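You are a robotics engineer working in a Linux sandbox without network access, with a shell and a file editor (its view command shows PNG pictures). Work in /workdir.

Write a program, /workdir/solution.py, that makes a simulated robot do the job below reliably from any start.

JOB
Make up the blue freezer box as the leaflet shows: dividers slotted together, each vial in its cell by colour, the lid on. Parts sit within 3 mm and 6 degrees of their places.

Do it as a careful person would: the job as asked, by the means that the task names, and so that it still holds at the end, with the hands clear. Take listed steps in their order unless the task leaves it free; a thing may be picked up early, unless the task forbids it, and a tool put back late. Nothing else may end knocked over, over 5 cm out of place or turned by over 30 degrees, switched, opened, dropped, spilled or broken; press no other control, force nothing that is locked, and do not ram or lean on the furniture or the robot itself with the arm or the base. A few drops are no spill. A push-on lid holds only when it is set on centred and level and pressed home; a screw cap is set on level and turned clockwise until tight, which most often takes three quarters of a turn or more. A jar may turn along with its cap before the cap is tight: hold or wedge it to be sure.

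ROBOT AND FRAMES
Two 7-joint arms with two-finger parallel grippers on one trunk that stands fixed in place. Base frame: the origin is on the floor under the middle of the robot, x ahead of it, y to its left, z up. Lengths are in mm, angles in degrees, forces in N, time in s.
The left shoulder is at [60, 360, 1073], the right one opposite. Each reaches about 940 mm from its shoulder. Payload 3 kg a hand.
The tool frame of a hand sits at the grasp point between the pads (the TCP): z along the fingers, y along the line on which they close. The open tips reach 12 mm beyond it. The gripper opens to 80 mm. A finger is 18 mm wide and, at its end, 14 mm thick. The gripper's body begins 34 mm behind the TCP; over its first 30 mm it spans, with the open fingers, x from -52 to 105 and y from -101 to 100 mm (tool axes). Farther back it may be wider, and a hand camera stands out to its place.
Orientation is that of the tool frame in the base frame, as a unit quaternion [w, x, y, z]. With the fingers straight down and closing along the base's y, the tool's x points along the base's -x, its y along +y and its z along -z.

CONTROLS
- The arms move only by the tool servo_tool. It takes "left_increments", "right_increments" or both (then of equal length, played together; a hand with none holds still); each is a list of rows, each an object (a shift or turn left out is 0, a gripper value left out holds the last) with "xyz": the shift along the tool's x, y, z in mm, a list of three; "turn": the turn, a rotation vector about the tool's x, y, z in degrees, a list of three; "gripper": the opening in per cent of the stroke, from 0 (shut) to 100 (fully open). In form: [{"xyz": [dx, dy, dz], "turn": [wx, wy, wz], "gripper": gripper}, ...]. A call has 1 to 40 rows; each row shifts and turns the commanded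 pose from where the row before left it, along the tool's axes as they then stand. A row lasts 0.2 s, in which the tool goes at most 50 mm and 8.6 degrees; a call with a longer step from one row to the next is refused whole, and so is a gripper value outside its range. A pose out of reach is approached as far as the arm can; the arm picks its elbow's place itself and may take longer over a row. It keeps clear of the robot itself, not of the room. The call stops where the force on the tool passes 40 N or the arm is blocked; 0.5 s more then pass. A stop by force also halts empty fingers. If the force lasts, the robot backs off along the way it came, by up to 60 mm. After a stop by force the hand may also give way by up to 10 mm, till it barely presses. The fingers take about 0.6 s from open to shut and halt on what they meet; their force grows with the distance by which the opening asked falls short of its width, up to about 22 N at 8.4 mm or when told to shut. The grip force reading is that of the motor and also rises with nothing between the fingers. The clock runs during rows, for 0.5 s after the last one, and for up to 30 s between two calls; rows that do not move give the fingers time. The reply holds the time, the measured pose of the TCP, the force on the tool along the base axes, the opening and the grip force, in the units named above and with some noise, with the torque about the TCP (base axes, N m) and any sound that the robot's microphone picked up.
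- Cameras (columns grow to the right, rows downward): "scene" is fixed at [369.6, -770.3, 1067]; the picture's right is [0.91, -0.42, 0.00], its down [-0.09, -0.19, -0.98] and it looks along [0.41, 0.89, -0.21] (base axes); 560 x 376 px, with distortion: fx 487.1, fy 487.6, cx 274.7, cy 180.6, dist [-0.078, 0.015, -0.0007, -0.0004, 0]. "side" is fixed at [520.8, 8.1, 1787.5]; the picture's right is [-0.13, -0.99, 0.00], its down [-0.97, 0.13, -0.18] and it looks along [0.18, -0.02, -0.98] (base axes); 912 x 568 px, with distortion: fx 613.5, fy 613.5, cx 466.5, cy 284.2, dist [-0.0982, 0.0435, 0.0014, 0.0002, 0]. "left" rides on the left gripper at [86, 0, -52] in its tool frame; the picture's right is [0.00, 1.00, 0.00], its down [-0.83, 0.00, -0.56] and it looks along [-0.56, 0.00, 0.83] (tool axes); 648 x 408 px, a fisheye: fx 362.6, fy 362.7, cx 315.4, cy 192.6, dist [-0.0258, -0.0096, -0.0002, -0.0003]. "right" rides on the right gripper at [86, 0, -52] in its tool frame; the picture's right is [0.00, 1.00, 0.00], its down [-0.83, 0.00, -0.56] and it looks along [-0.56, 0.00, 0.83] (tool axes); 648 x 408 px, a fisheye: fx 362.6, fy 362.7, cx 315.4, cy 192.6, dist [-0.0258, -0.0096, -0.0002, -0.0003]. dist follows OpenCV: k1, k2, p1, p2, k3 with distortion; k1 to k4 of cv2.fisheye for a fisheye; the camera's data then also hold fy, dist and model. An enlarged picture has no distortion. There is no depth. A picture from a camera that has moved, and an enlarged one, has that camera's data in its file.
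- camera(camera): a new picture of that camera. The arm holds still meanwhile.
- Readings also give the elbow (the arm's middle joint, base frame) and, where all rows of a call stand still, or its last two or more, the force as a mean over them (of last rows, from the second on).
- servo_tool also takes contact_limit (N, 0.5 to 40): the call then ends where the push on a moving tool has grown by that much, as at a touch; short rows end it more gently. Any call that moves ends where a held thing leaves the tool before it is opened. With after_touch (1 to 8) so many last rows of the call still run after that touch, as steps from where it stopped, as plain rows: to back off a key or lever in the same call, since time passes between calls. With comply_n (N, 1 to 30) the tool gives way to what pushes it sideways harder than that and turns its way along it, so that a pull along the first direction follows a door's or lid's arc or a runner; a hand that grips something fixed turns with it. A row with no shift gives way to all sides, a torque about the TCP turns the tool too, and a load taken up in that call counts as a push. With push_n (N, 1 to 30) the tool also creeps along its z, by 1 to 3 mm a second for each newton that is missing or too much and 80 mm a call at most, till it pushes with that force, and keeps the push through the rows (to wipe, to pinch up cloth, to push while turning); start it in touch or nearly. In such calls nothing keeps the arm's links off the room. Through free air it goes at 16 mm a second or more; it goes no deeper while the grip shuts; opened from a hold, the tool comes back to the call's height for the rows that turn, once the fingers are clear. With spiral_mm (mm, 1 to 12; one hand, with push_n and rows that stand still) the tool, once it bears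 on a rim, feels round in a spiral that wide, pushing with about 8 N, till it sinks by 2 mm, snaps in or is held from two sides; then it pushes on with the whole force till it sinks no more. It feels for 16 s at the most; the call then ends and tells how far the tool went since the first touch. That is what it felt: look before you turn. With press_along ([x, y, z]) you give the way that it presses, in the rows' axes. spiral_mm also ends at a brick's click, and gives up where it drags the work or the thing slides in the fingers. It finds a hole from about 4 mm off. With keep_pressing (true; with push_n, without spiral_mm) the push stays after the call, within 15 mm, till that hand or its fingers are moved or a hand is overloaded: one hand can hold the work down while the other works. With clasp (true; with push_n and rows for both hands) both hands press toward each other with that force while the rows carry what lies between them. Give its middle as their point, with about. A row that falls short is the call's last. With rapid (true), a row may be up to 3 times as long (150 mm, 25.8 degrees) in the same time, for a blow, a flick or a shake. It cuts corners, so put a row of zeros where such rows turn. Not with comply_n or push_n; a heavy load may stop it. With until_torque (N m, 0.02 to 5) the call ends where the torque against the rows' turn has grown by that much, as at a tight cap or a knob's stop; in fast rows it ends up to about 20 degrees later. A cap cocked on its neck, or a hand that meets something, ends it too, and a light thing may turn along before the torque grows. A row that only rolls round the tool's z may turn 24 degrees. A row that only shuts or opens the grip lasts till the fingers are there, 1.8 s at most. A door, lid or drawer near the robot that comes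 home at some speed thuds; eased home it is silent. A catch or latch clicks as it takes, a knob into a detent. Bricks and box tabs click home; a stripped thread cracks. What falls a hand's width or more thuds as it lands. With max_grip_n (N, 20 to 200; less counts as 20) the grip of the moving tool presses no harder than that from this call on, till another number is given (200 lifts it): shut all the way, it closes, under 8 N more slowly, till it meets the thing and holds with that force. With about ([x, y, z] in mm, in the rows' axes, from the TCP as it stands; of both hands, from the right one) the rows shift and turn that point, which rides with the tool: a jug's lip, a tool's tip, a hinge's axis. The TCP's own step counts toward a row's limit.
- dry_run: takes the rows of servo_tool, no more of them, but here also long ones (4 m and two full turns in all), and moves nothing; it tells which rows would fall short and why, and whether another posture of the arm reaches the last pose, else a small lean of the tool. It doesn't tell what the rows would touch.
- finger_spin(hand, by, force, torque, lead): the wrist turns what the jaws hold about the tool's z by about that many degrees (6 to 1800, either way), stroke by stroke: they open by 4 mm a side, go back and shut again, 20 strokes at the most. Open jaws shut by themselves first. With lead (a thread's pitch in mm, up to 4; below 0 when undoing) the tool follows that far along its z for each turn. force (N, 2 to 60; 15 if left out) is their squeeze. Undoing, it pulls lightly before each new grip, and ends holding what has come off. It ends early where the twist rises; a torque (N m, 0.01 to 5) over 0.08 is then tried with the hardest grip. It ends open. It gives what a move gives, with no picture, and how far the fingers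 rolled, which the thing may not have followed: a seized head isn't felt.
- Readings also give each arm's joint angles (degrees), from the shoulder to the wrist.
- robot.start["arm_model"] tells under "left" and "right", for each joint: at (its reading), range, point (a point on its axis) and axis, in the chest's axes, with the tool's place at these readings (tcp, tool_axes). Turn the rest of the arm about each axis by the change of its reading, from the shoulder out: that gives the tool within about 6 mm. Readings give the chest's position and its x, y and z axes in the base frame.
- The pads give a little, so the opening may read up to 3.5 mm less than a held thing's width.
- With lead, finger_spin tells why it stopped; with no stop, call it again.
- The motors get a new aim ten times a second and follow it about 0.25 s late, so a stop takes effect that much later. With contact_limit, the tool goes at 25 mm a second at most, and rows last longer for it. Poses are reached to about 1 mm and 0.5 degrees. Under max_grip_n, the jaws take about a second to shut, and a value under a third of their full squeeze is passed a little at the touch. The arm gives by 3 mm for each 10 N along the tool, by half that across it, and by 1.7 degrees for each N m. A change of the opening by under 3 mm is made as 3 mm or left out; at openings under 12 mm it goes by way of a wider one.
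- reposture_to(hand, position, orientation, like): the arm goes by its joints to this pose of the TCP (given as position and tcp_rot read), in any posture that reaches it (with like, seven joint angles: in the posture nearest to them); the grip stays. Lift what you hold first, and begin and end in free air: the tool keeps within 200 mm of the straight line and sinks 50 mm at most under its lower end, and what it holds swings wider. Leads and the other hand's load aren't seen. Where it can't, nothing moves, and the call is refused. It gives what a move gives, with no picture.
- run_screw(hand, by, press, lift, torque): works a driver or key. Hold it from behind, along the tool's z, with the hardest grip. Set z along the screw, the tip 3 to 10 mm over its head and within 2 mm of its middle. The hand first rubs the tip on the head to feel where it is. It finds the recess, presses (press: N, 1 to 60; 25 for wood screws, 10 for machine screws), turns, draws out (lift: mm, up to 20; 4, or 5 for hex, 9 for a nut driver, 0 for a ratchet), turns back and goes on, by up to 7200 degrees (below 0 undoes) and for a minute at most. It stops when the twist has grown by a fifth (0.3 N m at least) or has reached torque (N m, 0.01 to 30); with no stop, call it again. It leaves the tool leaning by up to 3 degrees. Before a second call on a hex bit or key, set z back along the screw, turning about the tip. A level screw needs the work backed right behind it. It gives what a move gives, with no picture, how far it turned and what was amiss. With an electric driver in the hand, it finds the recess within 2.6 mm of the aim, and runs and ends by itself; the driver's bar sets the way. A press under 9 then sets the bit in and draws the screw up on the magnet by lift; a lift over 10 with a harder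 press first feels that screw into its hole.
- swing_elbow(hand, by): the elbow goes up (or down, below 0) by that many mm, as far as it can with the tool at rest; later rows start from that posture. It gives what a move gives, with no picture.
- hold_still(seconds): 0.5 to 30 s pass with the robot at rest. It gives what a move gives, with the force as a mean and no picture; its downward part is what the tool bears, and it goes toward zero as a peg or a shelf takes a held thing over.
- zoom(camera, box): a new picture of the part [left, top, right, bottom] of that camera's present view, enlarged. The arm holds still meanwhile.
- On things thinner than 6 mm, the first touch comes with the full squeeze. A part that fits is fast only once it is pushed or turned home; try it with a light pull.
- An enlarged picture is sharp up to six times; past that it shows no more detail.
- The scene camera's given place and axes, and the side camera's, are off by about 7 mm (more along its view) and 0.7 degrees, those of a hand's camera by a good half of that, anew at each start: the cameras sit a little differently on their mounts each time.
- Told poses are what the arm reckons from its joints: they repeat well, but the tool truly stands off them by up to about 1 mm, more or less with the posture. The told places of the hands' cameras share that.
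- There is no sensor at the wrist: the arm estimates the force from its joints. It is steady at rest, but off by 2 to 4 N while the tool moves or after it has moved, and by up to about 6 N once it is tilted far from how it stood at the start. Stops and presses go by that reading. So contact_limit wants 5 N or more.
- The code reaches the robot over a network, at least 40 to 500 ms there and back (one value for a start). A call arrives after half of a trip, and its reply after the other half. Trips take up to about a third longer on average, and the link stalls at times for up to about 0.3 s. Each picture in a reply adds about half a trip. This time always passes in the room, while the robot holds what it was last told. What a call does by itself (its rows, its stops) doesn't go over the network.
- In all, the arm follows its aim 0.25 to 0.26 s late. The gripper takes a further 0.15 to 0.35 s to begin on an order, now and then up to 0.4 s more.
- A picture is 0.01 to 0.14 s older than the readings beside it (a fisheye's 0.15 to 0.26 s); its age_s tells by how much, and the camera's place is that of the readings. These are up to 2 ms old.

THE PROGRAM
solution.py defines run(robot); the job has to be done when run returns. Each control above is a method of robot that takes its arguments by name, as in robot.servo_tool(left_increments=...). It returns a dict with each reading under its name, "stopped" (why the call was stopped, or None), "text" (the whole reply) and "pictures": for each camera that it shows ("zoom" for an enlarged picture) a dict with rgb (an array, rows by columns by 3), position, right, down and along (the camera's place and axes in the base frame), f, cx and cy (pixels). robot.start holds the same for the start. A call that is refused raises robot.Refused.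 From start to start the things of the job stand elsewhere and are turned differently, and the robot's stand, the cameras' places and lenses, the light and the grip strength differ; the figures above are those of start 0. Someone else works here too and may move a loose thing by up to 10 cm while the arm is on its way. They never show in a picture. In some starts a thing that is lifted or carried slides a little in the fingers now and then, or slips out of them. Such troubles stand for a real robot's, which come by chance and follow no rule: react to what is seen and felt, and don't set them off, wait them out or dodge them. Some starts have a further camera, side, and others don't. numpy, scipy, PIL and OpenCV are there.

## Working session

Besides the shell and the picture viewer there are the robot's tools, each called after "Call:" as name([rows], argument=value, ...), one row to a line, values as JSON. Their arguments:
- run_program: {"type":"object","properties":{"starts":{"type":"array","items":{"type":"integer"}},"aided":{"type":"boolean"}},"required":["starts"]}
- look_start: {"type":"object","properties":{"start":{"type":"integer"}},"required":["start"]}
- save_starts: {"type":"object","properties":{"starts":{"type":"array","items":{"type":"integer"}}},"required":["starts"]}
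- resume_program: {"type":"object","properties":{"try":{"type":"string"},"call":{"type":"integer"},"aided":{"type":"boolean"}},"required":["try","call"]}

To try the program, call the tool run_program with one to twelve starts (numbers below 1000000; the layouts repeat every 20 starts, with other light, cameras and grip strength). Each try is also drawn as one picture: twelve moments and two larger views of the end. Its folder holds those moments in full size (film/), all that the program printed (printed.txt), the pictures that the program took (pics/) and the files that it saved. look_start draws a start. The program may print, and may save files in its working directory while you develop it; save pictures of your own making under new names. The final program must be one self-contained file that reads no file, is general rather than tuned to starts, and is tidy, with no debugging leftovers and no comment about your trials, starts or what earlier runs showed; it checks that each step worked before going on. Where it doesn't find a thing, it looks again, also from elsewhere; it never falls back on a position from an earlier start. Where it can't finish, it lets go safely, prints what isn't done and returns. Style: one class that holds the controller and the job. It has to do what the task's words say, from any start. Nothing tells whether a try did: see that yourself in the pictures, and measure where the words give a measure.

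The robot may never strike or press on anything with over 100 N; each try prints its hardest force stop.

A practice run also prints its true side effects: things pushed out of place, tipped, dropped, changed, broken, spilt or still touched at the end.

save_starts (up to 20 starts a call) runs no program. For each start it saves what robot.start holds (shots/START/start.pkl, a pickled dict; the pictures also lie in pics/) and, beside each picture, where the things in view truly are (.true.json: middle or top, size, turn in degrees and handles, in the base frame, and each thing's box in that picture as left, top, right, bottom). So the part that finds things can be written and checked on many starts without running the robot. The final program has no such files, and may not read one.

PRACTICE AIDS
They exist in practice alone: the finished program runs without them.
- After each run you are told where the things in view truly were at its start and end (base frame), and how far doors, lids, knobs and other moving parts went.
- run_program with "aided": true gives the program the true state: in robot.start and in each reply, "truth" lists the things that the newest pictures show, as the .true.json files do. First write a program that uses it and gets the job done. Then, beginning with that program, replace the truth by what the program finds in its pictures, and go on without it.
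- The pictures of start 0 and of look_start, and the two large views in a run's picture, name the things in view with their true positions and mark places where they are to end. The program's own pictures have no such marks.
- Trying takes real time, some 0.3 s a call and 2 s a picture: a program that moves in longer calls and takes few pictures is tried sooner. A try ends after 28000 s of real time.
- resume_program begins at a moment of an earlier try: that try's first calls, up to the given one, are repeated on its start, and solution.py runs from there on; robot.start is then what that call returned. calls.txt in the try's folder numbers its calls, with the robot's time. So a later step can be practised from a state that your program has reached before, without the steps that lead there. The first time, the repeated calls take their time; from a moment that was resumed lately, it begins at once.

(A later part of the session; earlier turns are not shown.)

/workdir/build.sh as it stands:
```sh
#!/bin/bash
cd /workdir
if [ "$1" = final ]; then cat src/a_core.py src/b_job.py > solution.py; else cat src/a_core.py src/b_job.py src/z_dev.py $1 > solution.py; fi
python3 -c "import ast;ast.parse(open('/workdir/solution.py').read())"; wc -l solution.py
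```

Call:
run_program(starts=[200,201,202,203,204,205,206,207,208,209,210,211])

```text
start 200: the program ran to its end; ended at 853 s after 529 calls; force stops 0; side effects: none; picture: runs/026_start200/film.png
truly, at the start (base frame, mm): long divider middle [762.0, 241.0, 770.0], turned -94.0 degrees; long divider middle [800.0, 239.0, 770.0], turned -94.0 degrees; short divider middle [683.0, 292.0, 770.0], turned -94.0 degrees; short divider middle [677.0, 202.0, 770.0], turned -94.0 degrees; short divider middle [723.0, 289.0, 770.0], turned -94.0 degrees; short divider middle [717.0, 199.0, 770.0], turned -94.0 degrees; red vial middle [687.0, -163.0, 781.0], turned -88.0 degrees; yellow vial middle [689.0, -203.0, 781.0], turned -88.0 degrees; purple vial middle [690.0, -243.0, 781.0], turned -88.0 degrees; green vial middle [648.0, -262.0, 771.0], turned 117.0 degrees; purple vial middle [726.0, -182.0, 781.0], turned -88.0 degrees; red vial middle [727.0, -222.0, 781.0], turned -88.0 degrees; yellow vial middle [729.0, -262.0, 781.0], turned -88.0 degrees; box lid middle [807.0, -219.0, 783.0], turned -88.0 degrees; vial board middle [755.0, -221.0, 755.0], turned -88.0 degrees; divider board middle [730.0, 243.0, 751.0], turned -94.0 degrees
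truly, at the end (base frame, mm): long divider middle [780.0, 1.0, 782.0], turned -90.0 degrees; long divider middle [757.0, 1.0, 782.0], turned -90.0 degrees; short divider middle [768.0, -33.0, 782.0], turned 0.0 degrees; short divider middle [768.0, -11.0, 782.0], turned 0.0 degrees; short divider middle [768.0, 34.0, 782.0], turned 0.0 degrees; short divider middle [769.0, 12.0, 782.0], turned 0.0 degrees; red vial middle [791.0, 24.0, 793.0], turned -79.0 degrees; yellow vial middle [769.0, 46.0, 793.0], turned -72.0 degrees; purple vial middle [746.0, 24.0, 793.0], turned -96.0 degrees; green vial middle [769.0, 1.0, 793.0], turned 106.0 degrees; purple vial middle [791.0, -22.0, 793.0], turned -112.0 degrees; red vial middle [747.0, -21.0, 793.0], turned -5.0 degrees; yellow vial middle [768.0, -44.0, 793.0], turned -20.0 degrees; box lid middle [769.0, 1.0, 811.0], turned -90.0 degrees
The freezer box is made up.

start 201: the program ran to its end; ended at 853 s after 528 calls; force stops 0; side effects: none; picture: runs/026_start201/film.png
truly, at the start (base frame, mm): long divider middle [616.0, 288.0, 770.0], turned -85.0 degrees; long divider middle [654.0, 291.0, 770.0], turned -85.0 degrees; short divider middle [530.0, 325.0, 770.0], turned -85.0 degrees; short divider middle [538.0, 236.0, 770.0], turned -85.0 degrees; short divider middle [570.0, 329.0, 770.0], turned -85.0 degrees; short divider middle [578.0, 239.0, 770.0], turned -85.0 degrees; red vial middle [546.0, -88.0, 781.0], turned -95.0 degrees; yellow vial middle [543.0, -128.0, 781.0], turned -95.0 degrees; purple vial middle [539.0, -167.0, 781.0], turned -95.0 degrees; green vial middle [535.0, -207.0, 781.0], turned -95.0 degrees; purple vial middle [582.0, -111.0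, 781.0], turned -95.0 degrees; red vial middle [579.0, -151.0, 781.0], turned -95.0 degrees; yellow vial middle [494.0, -188.0, 771.0], turned 150.0 degrees; box lid middle [658.0, -158.0, 783.0], turned -95.0 degrees; vial board middle [607.0, -154.0, 755.0], turned -95.0 degrees; divider board middle [584.0, 285.0, 751.0], turned -85.0 degrees
truly, at the end (base frame, mm): long divider middle [630.0, 50.0, 782.0], turned -90.0 degrees; long divider middle [607.0, 50.0, 782.0], turned -90.0 degrees; short divider middle [619.0, 17.0, 782.0], turned 0.0 degrees; short divider middle [619.0, 39.0, 782.0], turned -180.0 degrees; short divider middle [618.0, 84.0, 782.0], turned 0.0 degrees; short divider middle [618.0, 61.0, 782.0], turned 0.0 degrees; red vial middle [641.0, 73.0, 793.0], turned -73.0 degrees; yellow vial middle [618.0, 95.0, 793.0], turned -73.0 degrees; purple vial middle [596.0, 72.0, 793.0], turned -121.0 degrees; green vial middle [618.0, 50.0, 793.0], turned -49.0 degrees; purple vial middle [641.0, 28.0, 793.0], turned -102.0 degrees; red vial middle [596.0, 28.0, 793.0], turned -48.0 degrees; yellow vial middle [620.0, 7.0, 793.0], turned 164.0 degrees; box lid middle [619.0, 51.0, 811.0], turned -90.0 degrees; divider board middle [584.0, 285.0, 751.0], turned -85.0 degrees; vial board middle [607.0, -154.0, 755.0], turned -95.0 degrees
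The freezer box is made up.

start 202: the program ran to its end; ended at 762 s after 526 calls; force stops 0; side effects: none; picture: runs/026_start202/film.png
truly, at the start (base frame, mm): long divider middle [701.0, 332.0, 770.0], turned -66.0 degrees; long divider middle [736.0, 348.0, 770.0], turned -66.0 degrees; short divider middle [608.0, 340.0, 770.0], turned -66.0 degrees; short divider middle [644.0, 258.0, 770.0], turned -66.0 degrees; short divider middle [645.0, 356.0, 770.0], turned -66.0 degrees; short divider middle [681.0, 274.0, 770.0], turned -66.0 degrees; red vial middle [632.0, -70.0, 781.0], turned -90.0 degrees; yellow vial middle [632.0, -110.0, 781.0], turned -90.0 degrees; purple vial middle [632.0, -150.0, 781.0], turned -90.0 degrees; green vial middle [597.0, -259.0, 748.0], turned -3.0 degrees; purple vial middle [670.0, -90.0, 781.0], turned -90.0 degrees; red vial middle [670.0, -130.0, 781.0], turned -90.0 degrees; yellow vial middle [670.0, -170.0, 781.0], turned -90.0 degrees; box lid middle [763.0, -147.0, 783.0], turned -21.0 degrees; vial board middle [698.0, -130.0, 755.0], turned -90.0 degrees; divider board middle [672.0, 319.0, 751.0], turned -66.0 degrees
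truly, at the end (base frame, mm): long divider middle [730.0, 101.0, 782.0], turned -90.0 degrees; long divider middle [708.0, 101.0, 782.0], turned -90.0 degrees; short divider middle [719.0, 134.0, 782.0], turned 0.0 degrees; short divider middle [719.0, 90.0, 782.0], turned 0.0 degrees; short divider middle [719.0, 67.0, 782.0], turned 0.0 degrees; short divider middle [718.0, 112.0, 782.0], turned 0.0 degrees; red vial middle [742.0, 123.0, 793.0], turned -57.0 degrees; yellow vial middle [719.0, 145.0, 793.0], turned -83.0 degrees; purple vial middle [697.0, 123.0, 793.0], turned -69.0 degrees; green vial middle [719.0, 100.0, 793.0], turned 9.0 degrees; purple vial middle [740.0, 79.0, 793.0], turned -21.0 degrees; red vial middle [696.0, 78.0, 793.0], turned -110.0 degrees; yellow vial middle [719.0, 57.0, 793.0], turned -124.0 degrees; box lid middle [719.0, 101.0, 811.0], turned 90.0 degrees; divider board middle [672.0, 319.0, 751.0], turned -66.0 degrees
The freezer box is made up.

start 203: the program ran to its end; ended at 960 s after 625 calls; force stops 0; side effects: none; picture: runs/026_start203/film.png
truly, at the start (base frame, mm): long divider middle [815.0, 204.0, 770.0], turned -74.0 degrees; long divider middle [852.0, 214.0, 770.0], turned -74.0 degrees; short divider middle [724.0, 225.0, 770.0], turned -74.0 degrees; short divider middle [748.0, 138.0, 770.0], turned -74.0 degrees; short divider middle [762.0, 236.0, 770.0], turned -74.0 degrees; short divider middle [787.0, 149.0, 770.0], turned -74.0 degrees; red vial middle [732.0, -220.0, 781.0], turned -90.0 degrees; yellow vial middle [732.0, -260.0, 781.0], turned -90.0 degrees; purple vial middle [732.0, -300.0, 781.0], turned -90.0 degrees; green vial middle [689.0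, -350.0, 771.0], turned 121.0 degrees; purple vial middle [730.0, -180.0, 771.0], turned -129.0 degrees; red vial middle [770.0, -280.0, 781.0], turned -90.0 degrees; yellow vial middle [752.0, -374.0, 771.0], turned 96.0 degrees; box lid middle [850.0, -280.0, 783.0], turned -90.0 degrees; vial board middle [798.0, -280.0, 755.0], turned -90.0 degrees; divider board middle [784.0, 195.0, 751.0], turned -74.0 degrees
truly, at the end (base frame, mm): long divider middle [830.0, -49.0, 782.0], turned -90.0 degrees; long divider middle [807.0, -49.0, 782.0], turned -90.0 degrees; short divider middle [818.0, -60.0, 782.0], turned 0.0 degrees; short divider middle [818.0, -38.0, 782.0], turned 0.0 degrees; short divider middle [819.0, -83.0, 782.0], turned 0.0 degrees; short divider middle [818.0, -16.0, 782.0], turned 0.0 degrees; red vial middle [797.0, -71.0, 793.0], turned -100.0 degrees; yellow vial middle [820.0, -95.0, 793.0], turned -115.0 degrees; purple vial middle [841.0, -71.0, 793.0], turned -117.0 degrees; green vial middle [819.0, -49.0, 793.0], turned 126.0 degrees; purple vial middle [797.0, -26.0, 793.0], turned 177.0 degrees; red vial middle [841.0, -27.0, 793.0], turned -68.0 degrees; yellow vial middle [818.0, -4.0, 793.0], turned 82.0 degrees; box lid middle [819.0, -48.0, 811.0], turned -90.0 degrees
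Trying again: the lid is not where it was.
The freezer box is made up.

start 204: the program ran to its end; ended at 833 s after 535 calls; force stops 0; side effects: none; picture: runs/026_start204/film.png
truly, at the start (base frame, mm): long divider middle [681.0, 352.0, 770.0], turned -76.0 degrees; long divider middle [717.0, 361.0, 770.0], turned -76.0 degrees; short divider middle [590.0, 376.0, 770.0], turned -76.0 degrees; short divider middle [612.0, 289.0, 770.0], turned -76.0 degrees; short divider middle [629.0, 386.0, 770.0], turned -76.0 degrees; short divider middle [651.0, 298.0, 770.0], turned -76.0 degrees; red vial middle [607.0, -28.0, 771.0], turned 126.0 degrees; yellow vial middle [582.0, -110.0, 781.0], turned -90.0 degrees; purple vial middle [582.0, -150.0, 781.0], turned -90.0 degrees; green vial middle [517.0, -186.0, 748.0], turned 89.0 degrees; purple vial middle [620.0, -90.0, 781.0], turned -90.0 degrees; red vial middle [620.0, -130.0, 781.0], turned -90.0 degrees; yellow vial middle [620.0, -170.0, 781.0], turned -90.0 degrees; box lid middle [685.0, -114.0, 783.0], turned -90.0 degrees; divider board middle [650.0, 344.0, 751.0], turned -76.0 degrees; vial board middle [648.0, -130.0, 755.0], turned -90.0 degrees
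truly, at the end (base frame, mm): long divider middle [680.0, 101.0, 782.0], turned -90.0 degrees; long divider middle [657.0, 101.0, 782.0], turned -90.0 degrees; short divider middle [669.0, 67.0, 782.0], turned 0.0 degrees; short divider middle [668.0, 112.0, 782.0], turned 0.0 degrees; short divider middle [669.0, 134.0, 782.0], turned 0.0 degrees; short divider middle [668.0, 90.0, 782.0], turned 0.0 degrees; red vial middle [691.0, 123.0, 793.0], turned 147.0 degrees; yellow vial middle [668.0, 145.0, 793.0], turned -91.0 degrees; purple vial middle [691.0, 78.0, 793.0], turned -83.0 degrees; green vial middle [668.0, 100.0, 793.0], turned -35.0 degrees; purple vial middle [646.0, 123.0, 793.0], turned -7.0 degrees; red vial middle [646.0, 78.0, 793.0], turned -103.0 degrees; yellow vial middle [669.0, 56.0, 793.0], turned -100.0 degrees; box lid middle [669.0, 101.0, 811.0], turned -90.0 degrees; divider board middle [649.0, 344.0, 751.0], turned -76.0 degrees
The freezer box is made up.

start 205: the program ran to its end; ended at 867 s after 557 calls; force stops 0; side effects: none; picture: runs/026_start205/film.png
truly, at the start (base frame, mm): long divider middle [681.0, 345.0, 770.0], turned -82.0 degrees; long divider middle [718.0, 350.0, 770.0], turned -82.0 degrees; short divider middle [593.0, 378.0, 770.0], turned -82.0 degrees; short divider middle [605.0, 289.0, 770.0], turned -82.0 degrees; short divider middle [633.0, 383.0, 770.0], turned -82.0 degrees; short divider middle [645.0, 294.0, 770.0], turned -82.0 degrees; red vial middle [596.0, -8.0, 748.0], turned 3.0 degrees; yellow vial middle [581.0, -108.0, 781.0], turned -87.0 degrees; purple vial middle [584.0, -148.0, 781.0], turned -87.0 degrees; green vial middle [586.0,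 -187.0, 781.0], turned -87.0 degrees; purple vial middle [618.0, -85.0, 781.0], turned -87.0 degrees; red vial middle [620.0, -125.0, 781.0], turned -87.0 degrees; yellow vial middle [538.0, -216.0, 771.0], turned 107.0 degrees; box lid middle [700.0, -121.0, 783.0], turned -87.0 degrees; divider board middle [649.0, 340.0, 751.0], turned -82.0 degrees; freezer box middle [668.0, 100.0, 775.0], turned -90.0 degrees
truly, at the end (base frame, mm): long divider middle [680.0, 101.0, 782.0], turned -90.0 degrees; long divider middle [657.0, 101.0, 782.0], turned -90.0 degrees; short divider middle [668.0, 67.0, 782.0], turned 0.0 degrees; short divider middle [669.0, 89.0, 782.0], turned 0.0 degrees; short divider middle [668.0, 134.0, 782.0], turned 0.0 degrees; short divider middle [669.0, 112.0, 782.0], turned 0.0 degrees; red vial middle [646.0, 77.0, 793.0], turned -56.0 degrees; yellow vial middle [669.0, 57.0, 793.0], turned -86.0 degrees; purple vial middle [691.0, 78.0, 793.0], turned -79.0 degrees; green vial middle [668.0, 101.0, 793.0], turned -9.0 degrees; purple vial middle [646.0, 123.0, 793.0], turned -50.0 degrees; red vial middle [691.0, 123.0, 793.0], turned -34.0 degrees; yellow vial middle [669.0, 145.0, 793.0], turned 128.0 degrees; box lid middle [669.0, 100.0, 811.0], turned -90.0 degrees; divider board middle [649.0, 340.0, 751.0], turned -82.0 degrees
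The freezer box is made up.

start 206: the program ran to its end; ended at 846 s after 559 calls; force stops 0; side effects: none; picture: runs/026_start206/film.png
truly, at the start (base frame, mm): long divider middle [661.0, 241.0, 770.0], turned -82.0 degrees; long divider middle [699.0, 246.0, 770.0], turned -82.0 degrees; short divider middle [573.0, 274.0, 770.0], turned -82.0 degrees; short divider middle [586.0, 185.0, 770.0], turned -82.0 degrees; short divider middle [613.0, 279.0, 770.0], turned -82.0 degrees; short divider middle [626.0, 190.0, 770.0], turned -82.0 degrees; red vial middle [643.0, -119.0, 753.0], turned 31.0 degrees; yellow vial middle [598.0, -208.0, 781.0], turned -93.0 degrees; purple vial middle [596.0, -248.0, 781.0], turned -93.0 degrees; green vial middle [594.0, -288.0, 781.0], turned -93.0 degrees; purple vial middle [637.0, -190.0, 781.0], turned -93.0 degrees; red vial middle [635.0, -230.0, 781.0], turned -93.0 degrees; yellow vial middle [524.0, -251.0, 748.0], turned 90.0 degrees; box lid middle [715.0, -234.0, 783.0], turned -93.0 degrees; divider board middle [629.0, 236.0, 751.0], turned -82.0 degrees; freezer box middle [668.0, 0.0, 775.0], turned -90.0 degrees
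truly, at the end (base frame, mm): long divider middle [680.0, 0.0, 782.0], turned -90.0 degrees; long divider middle [658.0, 0.0, 782.0], turned -90.0 degrees; short divider middle [669.0, -33.0, 782.0], turned 0.0 degrees; short divider middle [669.0, -11.0, 782.0], turned 180.0 degrees; short divider middle [668.0, 34.0, 782.0], turned 0.0 degrees; short divider middle [669.0, 11.0, 782.0], turned 0.0 degrees; red vial middle [646.0, -22.0, 793.0], turned -146.0 degrees; yellow vial middle [669.0, 46.0, 793.0], turned -166.0 degrees; purple vial middle [646.0, 22.0, 793.0], turned -101.0 degrees; green vial middle [668.0, 0.0, 793.0], turned -41.0 degrees; purple vial middle [691.0, -22.0, 793.0], turned -87.0 degrees; red vial middle [692.0, 23.0, 793.0], turned -92.0 degrees; yellow vial middle [668.0, -44.0, 793.0], turned 11.0 degrees; box lid middle [669.0, 0.0, 811.0], turned -90.0 degrees; divider board middle [630.0, 236.0, 751.0], turned -82.0 degrees; vial board middle [663.0, -232.0, 755.0], turned -93.0 degrees
The freezer box is made up.

start 207: the program ran to its end; ended at 723 s after 525 calls; force stops 0; side effects: none; picture: runs/026_start207/film.png
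truly, at the start (base frame, mm): long divider middle [774.0, 189.0, 770.0], turned -80.0 degrees; long divider middle [812.0, 195.0, 770.0], turned -80.0 degrees; short divider middle [686.0, 219.0, 770.0], turned -80.0 degrees; short divider middle [701.0, 131.0, 770.0], turned -80.0 degrees; short divider middle [725.0, 226.0, 770.0], turned -80.0 degrees; short divider middle [740.0, 137.0, 770.0], turned -80.0 degrees; red vial middle [690.0, -213.0, 781.0], turned -98.0 degrees; yellow vial middle [685.0, -253.0, 781.0], turned -98.0 degrees; purple vial middle [679.0, -292.0, 781.0], turned -98.0 degrees; green vial middle [674.0, -332.0, 781.0], turned -98.0 degrees; purple vial middle [725.0, -238.0, 781.0], turned -98.0 degrees; red vial middle [720.0, -278.0, 781.0], turned -98.0 degrees; yellow vial middle [714.0, -317.0, 781.0], turned -98.0 degrees; box lid middle [799.0, -288.0, 783.0], turned -98.0 degrees; vial board middle [747.0, -281.0, 755.0], turned -98.0 degrees; divider board middle [743.0, 183.0, 751.0], turned -80.0 degrees
truly, at the end (base frame, mm): long divider middle [780.0, -49.0, 782.0], turned -90.0 degrees; long divider middle [758.0, -49.0, 782.0], turned -90.0 degrees; short divider middle [769.0, -61.0, 782.0], turned 0.0 degrees; short divider middle [768.0, -38.0, 782.0], turned 0.0 degrees; short divider middle [769.0, -83.0, 782.0], turned 0.0 degrees; short divider middle [769.0, -16.0, 782.0], turned 0.0 degrees; red vial middle [792.0, -27.0, 793.0], turned -109.0 degrees; yellow vial middle [769.0, -5.0, 793.0], turned -162.0 degrees; purple vial middle [746.0, -27.0, 793.0], turned -18.0 degrees; green vial middle [768.0, -51.0, 793.0], turned -130.0 degrees; purple vial middle [792.0, -72.0, 793.0], turned -129.0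 degrees; red vial middle [746.0, -72.0, 793.0], turned -102.0 degrees; yellow vial middle [770.0, -94.0, 793.0], turned -6.0 degrees; box lid middle [769.0, -49.0, 811.0], turned -90.0 degrees
The freezer box is made up.

start 208: the program ran to its end; ended at 798 s after 544 calls; force stops 0; side effects: none; picture: runs/026_start208/film.png
truly, at the start (base frame, mm): long divider middle [750.0, 200.0, 770.0], turned -72.0 degrees; long divider middle [786.0, 212.0, 770.0], turned -72.0 degrees; short divider middle [658.0, 218.0, 770.0], turned -72.0 degrees; short divider middle [685.0, 132.0, 770.0], turned -72.0 degrees; short divider middle [696.0, 230.0, 770.0], turned -72.0 degrees; short divider middle [723.0, 144.0, 770.0], turned -72.0 degrees; red vial middle [682.0, -220.0, 781.0], turned -90.0 degrees; yellow vial middle [682.0, -260.0, 781.0], turned -90.0 degrees; purple vial middle [682.0, -300.0, 781.0], turned -90.0 degrees; green vial middle [682.0, -340.0, 781.0], turned -90.0 degrees; purple vial middle [681.0, -180.0, 771.0], turned -127.0 degrees; red vial middle [720.0, -280.0, 781.0], turned -90.0 degrees; yellow vial middle [720.0, -320.0, 781.0], turned -90.0 degrees; box lid middle [800.0, -280.0, 783.0], turned -90.0 degrees; divider board middle [719.0, 190.0, 751.0], turned -72.0 degrees; vial board middle [748.0, -280.0, 755.0], turned -90.0 degrees
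truly, at the end (base frame, mm): long divider middle [780.0, -49.0, 782.0], turned -90.0 degrees; long divider middle [757.0, -49.0, 782.0], turned -90.0 degrees; short divider middle [769.0, -61.0, 782.0], turned 0.0 degrees; short divider middle [768.0, -38.0, 782.0], turned 0.0 degrees; short divider middle [769.0, -83.0, 782.0], turned 0.0 degrees; short divider middle [769.0, -16.0, 782.0], turned 1.0 degrees; red vial middle [791.0, -27.0, 793.0], turned -103.0 degrees; yellow vial middle [768.0, -5.0, 793.0], turned -154.0 degrees; purple vial middle [746.0, -27.0, 793.0], turned -99.0 degrees; green vial middle [769.0, -49.0, 793.0], turned -137.0 degrees; purple vial middle [791.0, -71.0, 793.0], turned -127.0 degrees; red vial middle [746.0, -72.0, 793.0], turned -91.0 degrees; yellow vial middle [768.0, -93.0, 793.0], turned -13.0 degrees; box lid middle [769.0, -49.0, 811.0], turned -90.0 degrees
Trying again: the lid is not where it was.
The freezer box is made up.

start 209: the program ran to its end; ended at 738 s after 521 calls; force stops 0; side effects: none; picture: runs/026_start209/film.png
truly, at the start (base frame, mm): long divider middle [721.0, 188.0, 770.0], turned -77.0 degrees; long divider middle [758.0, 197.0, 770.0], turned -77.0 degrees; short divider middle [631.0, 212.0, 770.0], turned -77.0 degrees; short divider middle [652.0, 125.0, 770.0], turned -77.0 degrees; short divider middle [670.0, 222.0, 770.0], turned -77.0 degrees; short divider middle [691.0, 134.0, 770.0], turned -77.0 degrees; red vial middle [632.0, -220.0, 781.0], turned -90.0 degrees; yellow vial middle [632.0, -260.0, 781.0], turned -90.0 degrees; purple vial middle [632.0, -300.0, 781.0], turned -90.0 degrees; green vial middle [567.0, -323.0, 748.0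], turned -14.0 degrees; purple vial middle [630.0, -184.0, 771.0], turned -137.0 degrees; red vial middle [670.0, -280.0, 781.0], turned -90.0 degrees; yellow vial middle [670.0, -320.0, 781.0], turned -90.0 degrees; box lid middle [750.0, -255.0, 783.0], turned -76.0 degrees; divider board middle [690.0, 180.0, 751.0], turned -77.0 degrees; vial board middle [698.0, -280.0, 755.0], turned -90.0 degrees
truly, at the end (base frame, mm): long divider middle [730.0, -49.0, 782.0], turned -90.0 degrees; long divider middle [707.0, -49.0, 782.0], turned -90.0 degrees; short divider middle [719.0, -83.0, 782.0], turned 0.0 degrees; short divider middle [719.0, -60.0, 782.0], turned 0.0 degrees; short divider middle [719.0, -15.0, 782.0], turned 0.0 degrees; short divider middle [719.0, -38.0, 782.0], turned 0.0 degrees; red vial middle [740.0, -26.0, 793.0], turned -115.0 degrees; yellow vial middle [719.0, -4.0, 793.0], turned -82.0 degrees; purple vial middle [695.0, -27.0, 793.0], turned -89.0 degrees; green vial middle [719.0, -49.0, 793.0], turned 176.0 degrees; purple vial middle [740.0, -71.0, 793.0], turned -128.0 degrees; red vial middle [696.0, -72.0, 793.0], turned -95.0 degrees; yellow vial middle [720.0, -94.0, 793.0], turned -14.0 degrees; box lid middle [718.0, -48.0, 811.0], turned 90.0 degrees; vial board middle [698.0, -280.0, 755.0], turned -90.0 degrees
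The freezer box is made up.

start 210: the program ran to its end; ended at 883 s after 680 calls; force stops 0; side effects: none; picture: runs/026_start210/film.png
truly, at the start (base frame, mm): long divider middle [824.0, 404.0, 770.0], turned -84.0 degrees; long divider middle [861.0, 407.0, 770.0], turned -84.0 degrees; short divider middle [738.0, 441.0, 770.0], turned -84.0 degrees; short divider middle [746.0, 351.0, 770.0], turned -84.0 degrees; short divider middle [777.0, 444.0, 770.0], turned -84.0 degrees; short divider middle [786.0, 355.0, 770.0], turned -84.0 degrees; red vial middle [739.0, -6.0, 781.0], turned -79.0 degrees; yellow vial middle [747.0, -46.0, 781.0], turned -79.0 degrees; purple vial middle [755.0, -85.0, 781.0], turned -79.0 degrees; green vial middle [763.0, -124.0, 781.0], turned -79.0 degrees; purple vial middle [780.0, -19.0, 781.0], turned -79.0 degrees; red vial middle [788.0, -58.0, 781.0], turned -79.0 degrees; yellow vial middle [794.0, -152.0, 771.0], turned 170.0 degrees; box lid middle [867.0, -42.0, 783.0], turned -79.0 degrees; vial board middle [816.0, -53.0, 755.0], turned -79.0 degrees; divider board middle [792.0, 401.0, 751.0], turned -84.0 degrees
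truly, at the end (base frame, mm): long divider middle [830.0, 151.0, 782.0], turned -90.0 degrees; long divider middle [807.0, 151.0, 782.0], turned -90.0 degrees; short divider middle [819.0, 118.0, 782.0], turned -180.0 degrees; short divider middle [819.0, 140.0, 782.0], turned 0.0 degrees; short divider middle [819.0, 184.0, 782.0], turned 180.0 degrees; short divider middle [819.0, 162.0, 782.0], turned 0.0 degrees; red vial middle [842.0, 174.0, 793.0], turned -66.0 degrees; yellow vial middle [819.0, 195.0, 793.0], turned -62.0 degrees; purple vial middle [797.0, 174.0, 793.0], turned -33.0 degrees; green vial middle [819.0, 151.0, 793.0], turned -47.0 degrees; purple vial middle [842.0, 130.0, 793.0], turned -16.0 degrees; red vial middle [797.0, 129.0, 793.0], turned -42.0 degrees; yellow vial middle [819.0, 105.0, 793.0], turned -172.0 degrees; box lid middle [819.0, 152.0, 811.0], turned -90.0 degrees
Trying again: the lid sticks above its seat.
Trying again: the box is not where it was.
The freezer box is made up.

start 211: the program ran to its end; ended at 956 s after 575 calls; force stops 0; side effects: none; picture: runs/026_start211/film.png
truly, at the start (base frame, mm): long divider middle [773.0, 358.0, 770.0], turned -75.0 degrees; long divider middle [810.0, 368.0, 770.0], turned -75.0 degrees; short divider middle [682.0, 380.0, 770.0], turned -75.0 degrees; short divider middle [706.0, 293.0, 770.0], turned -75.0 degrees; short divider middle [721.0, 390.0, 770.0], turned -75.0 degrees; short divider middle [744.0, 303.0, 770.0], turned -75.0 degrees; red vial middle [699.0, -9.0, 748.0], turned 174.0 degrees; yellow vial middle [686.0, -109.0, 781.0], turned -98.0 degrees; purple vial middle [680.0, -148.0, 781.0], turned -98.0 degrees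; green vial middle [649.0, -198.0, 781.0], turned -163.0 degrees; purple vial middle [727.0, -94.0, 781.0], turned -98.0 degrees; red vial middle [721.0, -134.0, 781.0], turned -98.0 degrees; yellow vial middle [731.0, -253.0, 748.0], turned 172.0 degrees; box lid middle [811.0, -104.0, 783.0], turned 67.0 degrees; vial board middle [748.0, -138.0, 755.0], turned -98.0 degrees; divider board middle [742.0, 349.0, 751.0], turned -75.0 degrees
truly, at the end (base frame, mm): long divider middle [779.0, 100.0, 782.0], turned -90.0 degrees; long divider middle [757.0, 100.0, 782.0], turned -90.0 degrees; short divider middle [768.0, 66.0, 782.0], turned 0.0 degrees; short divider middle [768.0, 89.0, 782.0], turned 0.0 degrees; short divider middle [768.0, 134.0, 782.0], turned 0.0 degrees; short divider middle [768.0, 111.0, 782.0], turned 0.0 degrees; red vial middle [746.0, 78.0, 793.0], turned 124.0 degrees; yellow vial middle [768.0, 146.0, 793.0], turned -57.0 degrees; purple vial middle [745.0, 122.0, 793.0], turned -60.0 degrees; green vial middle [769.0, 100.0, 793.0], turned -117.0 degrees; purple vial middle [791.0, 78.0, 793.0], turned -94.0 degrees; red vial middle [789.0, 123.0, 793.0], turned -44.0 degrees; yellow vial middle [768.0, 55.0, 793.0], turned -70.0 degrees; box lid middle [769.0, 99.0, 811.0], turned 90.0 degrees
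Trying again: the short divider slipped from the fingers.
The freezer box is made up.
```

```bash
cd /workdir && ls runs/026_start210 runs/026_start210/film && ls runs/026_start210/pics | wc -l && tail -n 190 runs/026_start210/calls.txt | cut -c1-170 | grep -v hold_still | head -130
```

```text
runs/026_start210:
calls.txt
film
film.png
pics
printed.txt
solution.py

runs/026_start210/film:
00_0s.png
01_41s.png
02_79s.png
03_107s.png
04_152s.png
05_210s.png
06_291s.png
07_400s.png
08_554s.png
09_650s.png
10_767s.png
11_883s.png
322
492 639.4 s zoom
493 639.6 s zoom
494 642.1 s servo_tool
496 643.3 s zoom
497 643.5 s zoom
498 645.1 s servo_tool
499 646.1 s servo_tool
500 647.1 s servo_tool
501 650.3 s servo_tool
502 651.3 s servo_tool
503 652.7 s servo_tool
504 654.7 s servo_tool
506 655.9 s zoom
507 656.1 s zoom
508 658.1 s servo_tool
509 660.9 s reposture_to
510 662.1 s servo_tool
511 665.5 s reposture_to
512 666.9 s servo_tool
514 668.1 s zoom
515 669.2 s servo_tool
516 671.6 s servo_tool
517 673.5 s servo_tool
518 675.1 s servo_tool
519 677.0 s servo_tool
520 678.3 s servo_tool
521 681.5 s servo_tool
522 682.9 s servo_tool
523 684.4 s servo_tool
524 688.4 s servo_tool
526 691.0 s servo_tool
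527 692.8 s servo_tool
528 694.3 s servo_tool
529 695.7 s servo_tool
530 700.2 s reposture_to
531 701.4 s servo_tool
532 703.9 s reposture_to
533 705.3 s servo_tool
535 706.5 s zoom
536 707.6 s servo_tool
537 709.8 s servo_tool
538 711.7 s servo_tool
539 713.3 s servo_tool
540 714.9 s servo_tool
541 717.0 s servo_tool
542 717.9 s servo_tool
544 719.1 s zoom
545 719.3 s zoom
546 722.4 s servo_tool
548 723.6 s zoom
549 723.8 s zoom
550 725.5 s servo_tool
551 726.5 s servo_tool
552 727.5 s servo_tool
553 729.0 s servo_tool
554 730.0 s servo_tool
555 731.5 s servo_tool
556 732.3 s servo_tool
558 733.5 s zoom
559 733.6 s zoom
560 735.4 s servo_tool
561 736.4 s servo_tool
562 737.4 s servo_tool
563 739.0 s servo_tool
564 740.0 s servo_tool
565 741.4 s servo_tool
566 742.1 s servo_tool
568 743.4 s zoom
569 743.5 s zoom
570 745.3 s servo_tool
571 746.3 s servo_tool
572 747.3 s servo_tool
573 748.9 s servo_tool
574 749.9 s servo_tool
575 751.3 s servo_tool
576 752.1 s servo_tool
578 753.2 s zoom
579 753.4 s zoom
580 755.1 s servo_tool
581 756.1 s servo_tool
582 757.1 s servo_tool
583 758.7 s servo_tool
584 759.7 s servo_tool
585 761.1 s servo_tool
586 762.4 s servo_tool
587 767.0 s servo_tool
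588 769.2 s reposture_to
590 770.4 s camera
591 771.8 s reposture_to
593 773.0 s camera
594 774.4 s reposture_to
596 775.5 s camera
597 779.2 s reposture_to
598 784.0 s servo_tool
599 784.8 s servo_tool
600 787.5 s reposture_to
602 788.7 s zoom
603 788.8 s zoom
604 792.0 s servo_tool
606 793.2 s zoom
607 793.3 s zoom
608 795.1 s servo_tool
609 796.1 s servo_tool
610 797.0 s servo_tool
611 798.6 s servo_tool
612 799.6 s servo_tool
613 801.0 s servo_tool
614 801.8 s servo_tool
616 803.0 s zoom
617 803.2 s zoom
618 804.9 s servo_tool
619 805.9 s servo_tool
620 806.9 s servo_tool
621 808.5 s servo_tool
622 809.5 s servo_tool
623 810.9 s servo_tool
624 811.7 s servo_tool
625 812.5 s servo_tool
627 813.7 s zoom
628 813.9 s zoom
629 815.6 s servo_tool
630 816.6 s servo_tool
631 817.6 s servo_tool
632 819.2 s servo_tool
633 820.2 s servo_tool
634 821.6 s servo_tool
635 822.4 s servo_tool
637 823.5 s zoom
638 823.7 s zoom
639 825.5 s servo_tool
```

View /workdir/runs/026_start210/film.png

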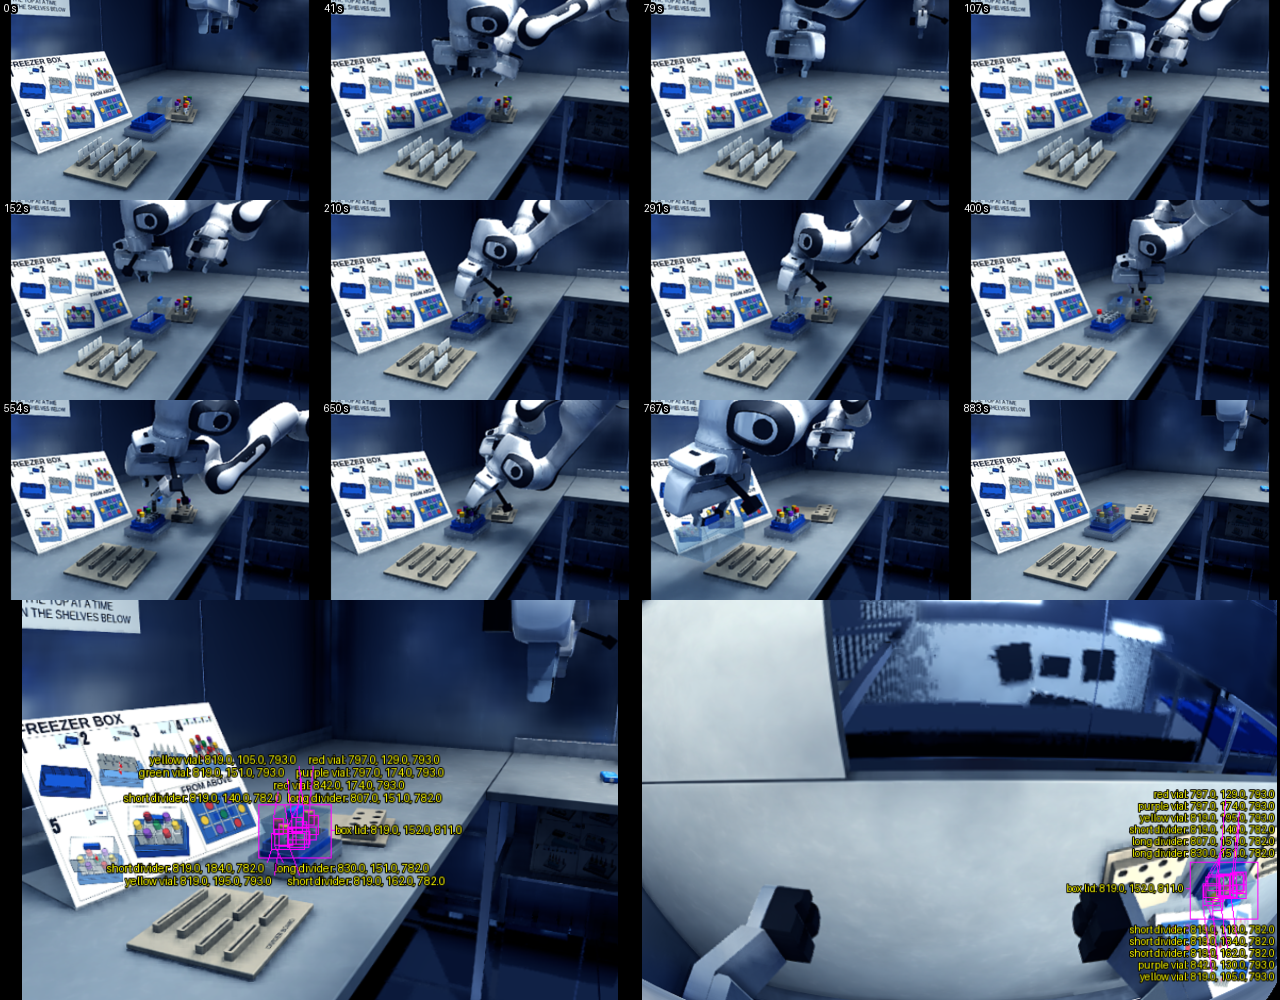

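```bash
cd /workdir && ls runs/026_start210/pics | tail -50 | grep png | tr '\n' ' '; cat dev/mont.py | head -30; for s in 203 208; do echo; grep -n "camera" runs/026_start$s/calls.txt | tail -5; ls runs/026_start$s/pics | grep png | tail -16 | tr '\n' ' '; done
```

```text
630_zoom.png 642_right.png 645_right.png 648_right.png 654_zoom.png 655_zoom.png 658_zoom.png 659_zoom.png 668_zoom.png 669_zoom.png 680_zoom.png 681_zoom.png 690_zoom.png 691_zoom.png 697_right.png 700_right.png 703_right.png 710_zoom.png 711_zoom.png 714_zoom.png 715_zoom.png 718_zoom.png 719_zoom.png 730_zoom.png 731_zoom.png import sys,cv2,numpy as np
def mont(files,cols,out,w=None):
    ims=[cv2.imread(f) if isinstance(f,str) else f for f in files]
    ims=[i for i in ims if i is not None]
    if w: ims=[cv2.resize(i,(w,int(i.shape[0]*w/i.shape[1])),interpolation=cv2.INTER_AREA if w<i.shape[1] else cv2.INTER_CUBIC) for i in ims]
    H=max(i.shape[0] for i in ims);W=max(i.shape[1] for i in ims)
    rows=(len(ims)+cols-1)//cols
    M=np.zeros((rows*H,cols*W,3),np.uint8)
    for k,i in enumerate(ims): M[k//cols*H:k//cols*H+i.shape[0],k%cols*W:k%cols*W+i.shape[1]]=i
    cv2.imwrite(out,M)
if __name__=='__main__':
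    mont(sys.argv[4:],int(sys.argv[2]),sys.argv[1],int(sys.argv[3]) or None)

575:575 876.4 s camera
579:579 884.0 s camera
582:582 888.5 s camera
586:586 895.5 s camera
589:589 899.1 s camera
614_zoom.png 618_left.png 621_left.png 624_left.png 627_left.png 631_right.png 634_right.png 639_right.png 642_right.png 649_zoom.png 658_zoom.png 659_zoom.png 662_zoom.png 663_zoom.png 675_zoom.png 676_zoom.png 
73:73 113.9 s camera
502:502 730.0 s camera
505:505 734.7 s camera
508:508 738.8 s camera
511:511 742.5 s camera
530_zoom.png 531_zoom.png 540_zoom.png 541_zoom.png 547_zoom.png 552_right.png 555_right.png 559_right.png 562_right.png 567_zoom.png 576_zoom.png 577_zoom.png 580_zoom.png 581_zoom.png 593_zoom.png 594_zoom.png 
```

```bash
cd /workdir && ls runs/026_start210/pics | grep png | tail -48 | head -24 | tr '\n' ' '; P=runs/026_start210/pics; python3 dev/mont.py /tmp/m.png 3 520 $P/586_zoom.png $P/587_zoom.png $P/590_zoom.png $P/591_zoom.png $P/654_zoom.png $P/655_zoom.png $P/714_zoom.png $P/715_zoom.png runs/026_start203/pics/614_zoom.png runs/026_start203/pics/649_zoom.png runs/026_start208/pics/547_zoom.png runs/026_start208/pics/567_zoom.png 2>&1 | grep -v WARN
```

```text
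508_zoom.png 517_zoom.png 518_zoom.png 526_zoom.png 536_zoom.png 537_zoom.png 540_zoom.png 541_zoom.png 544_zoom.png 545_zoom.png 555_zoom.png 556_zoom.png 563_zoom.png 585_zoom.png 594_zoom.png 595_zoom.png 598_zoom.png 599_zoom.png 609_zoom.png 610_zoom.png 619_zoom.png 620_zoom.png 629_zoom.png 630_zoom.png 
```

View /tmp/m.png

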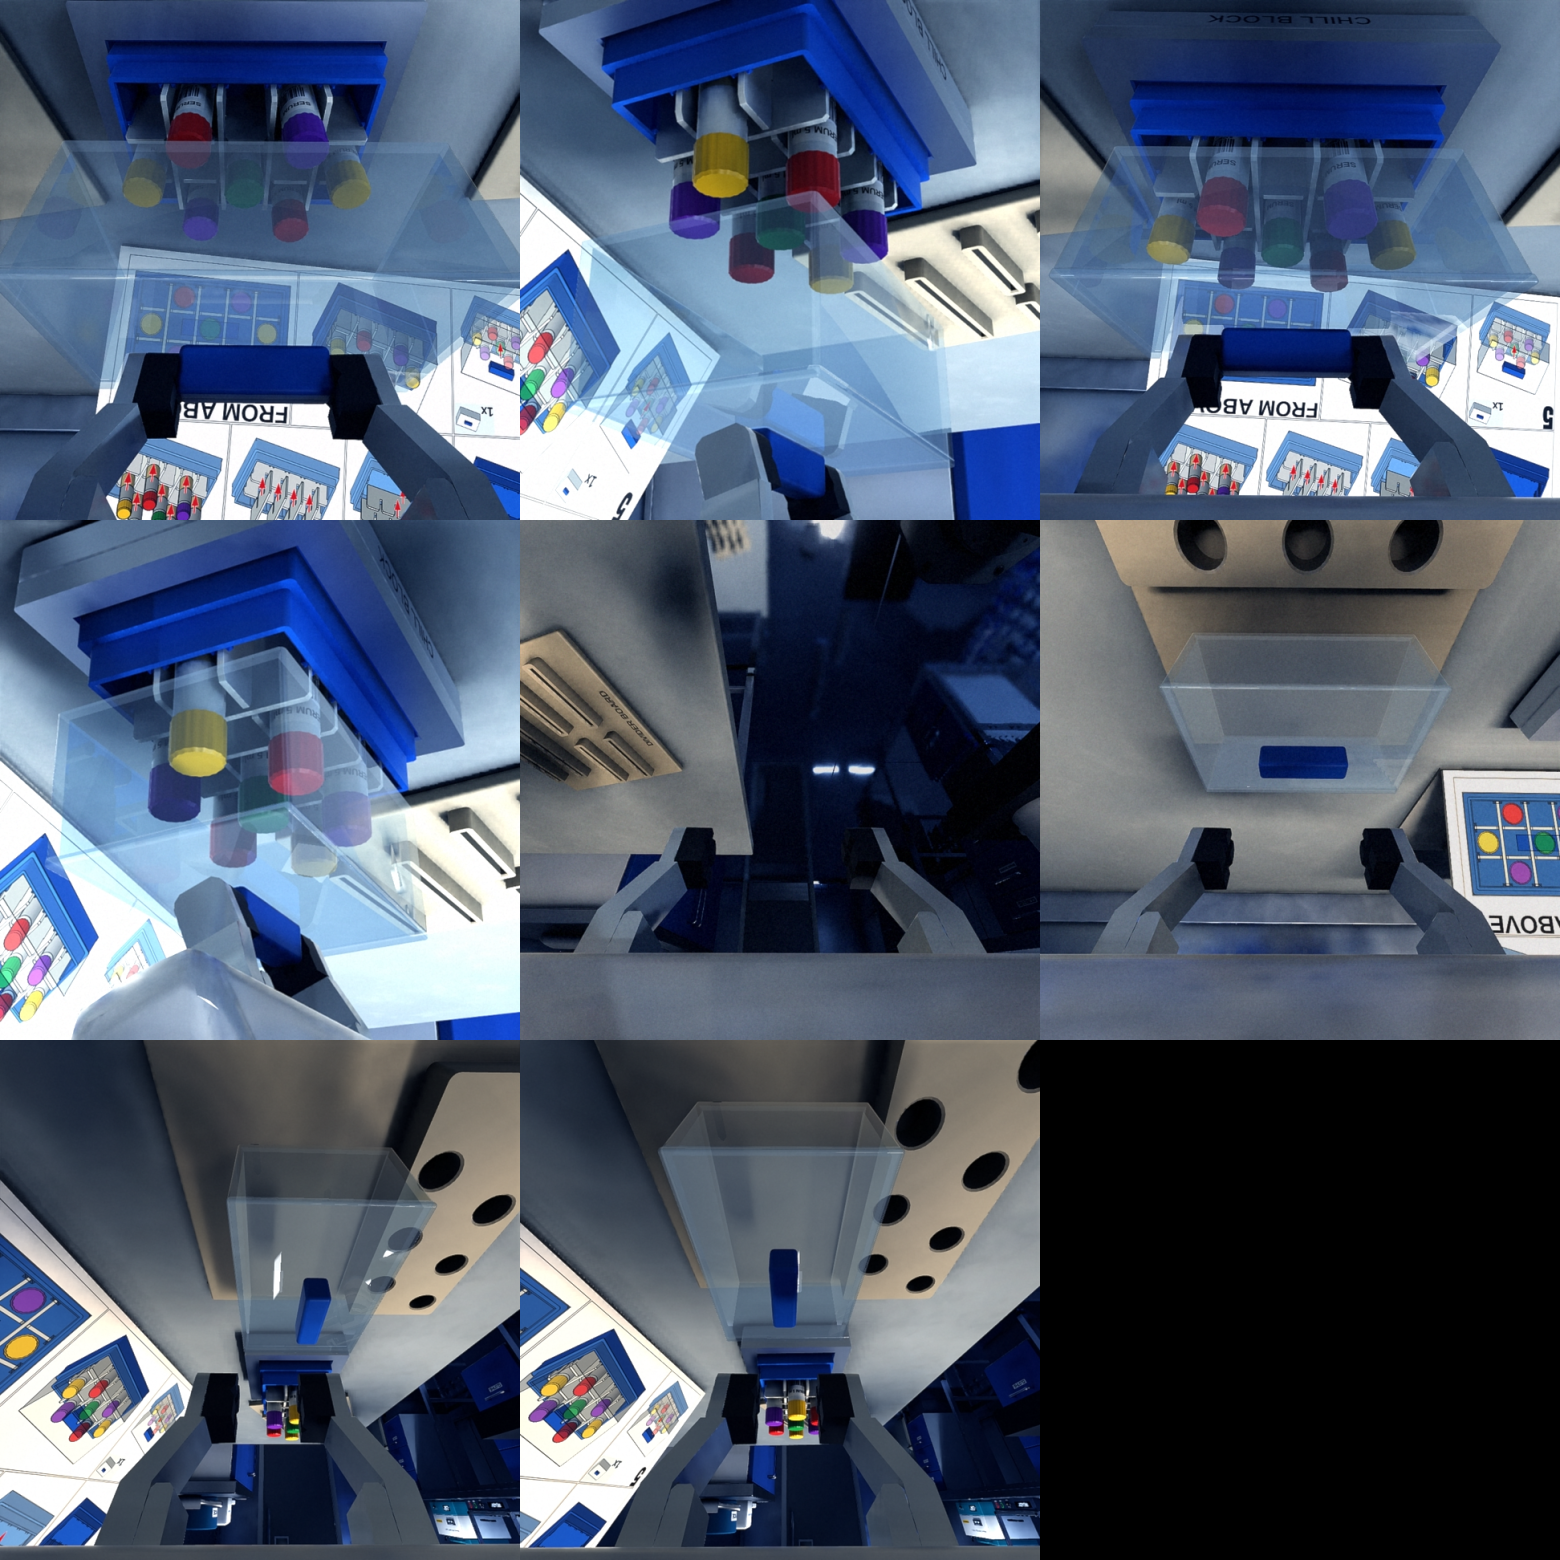

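```bash
cd /workdir && ./build.sh
```

```text
1994 solution.py
```

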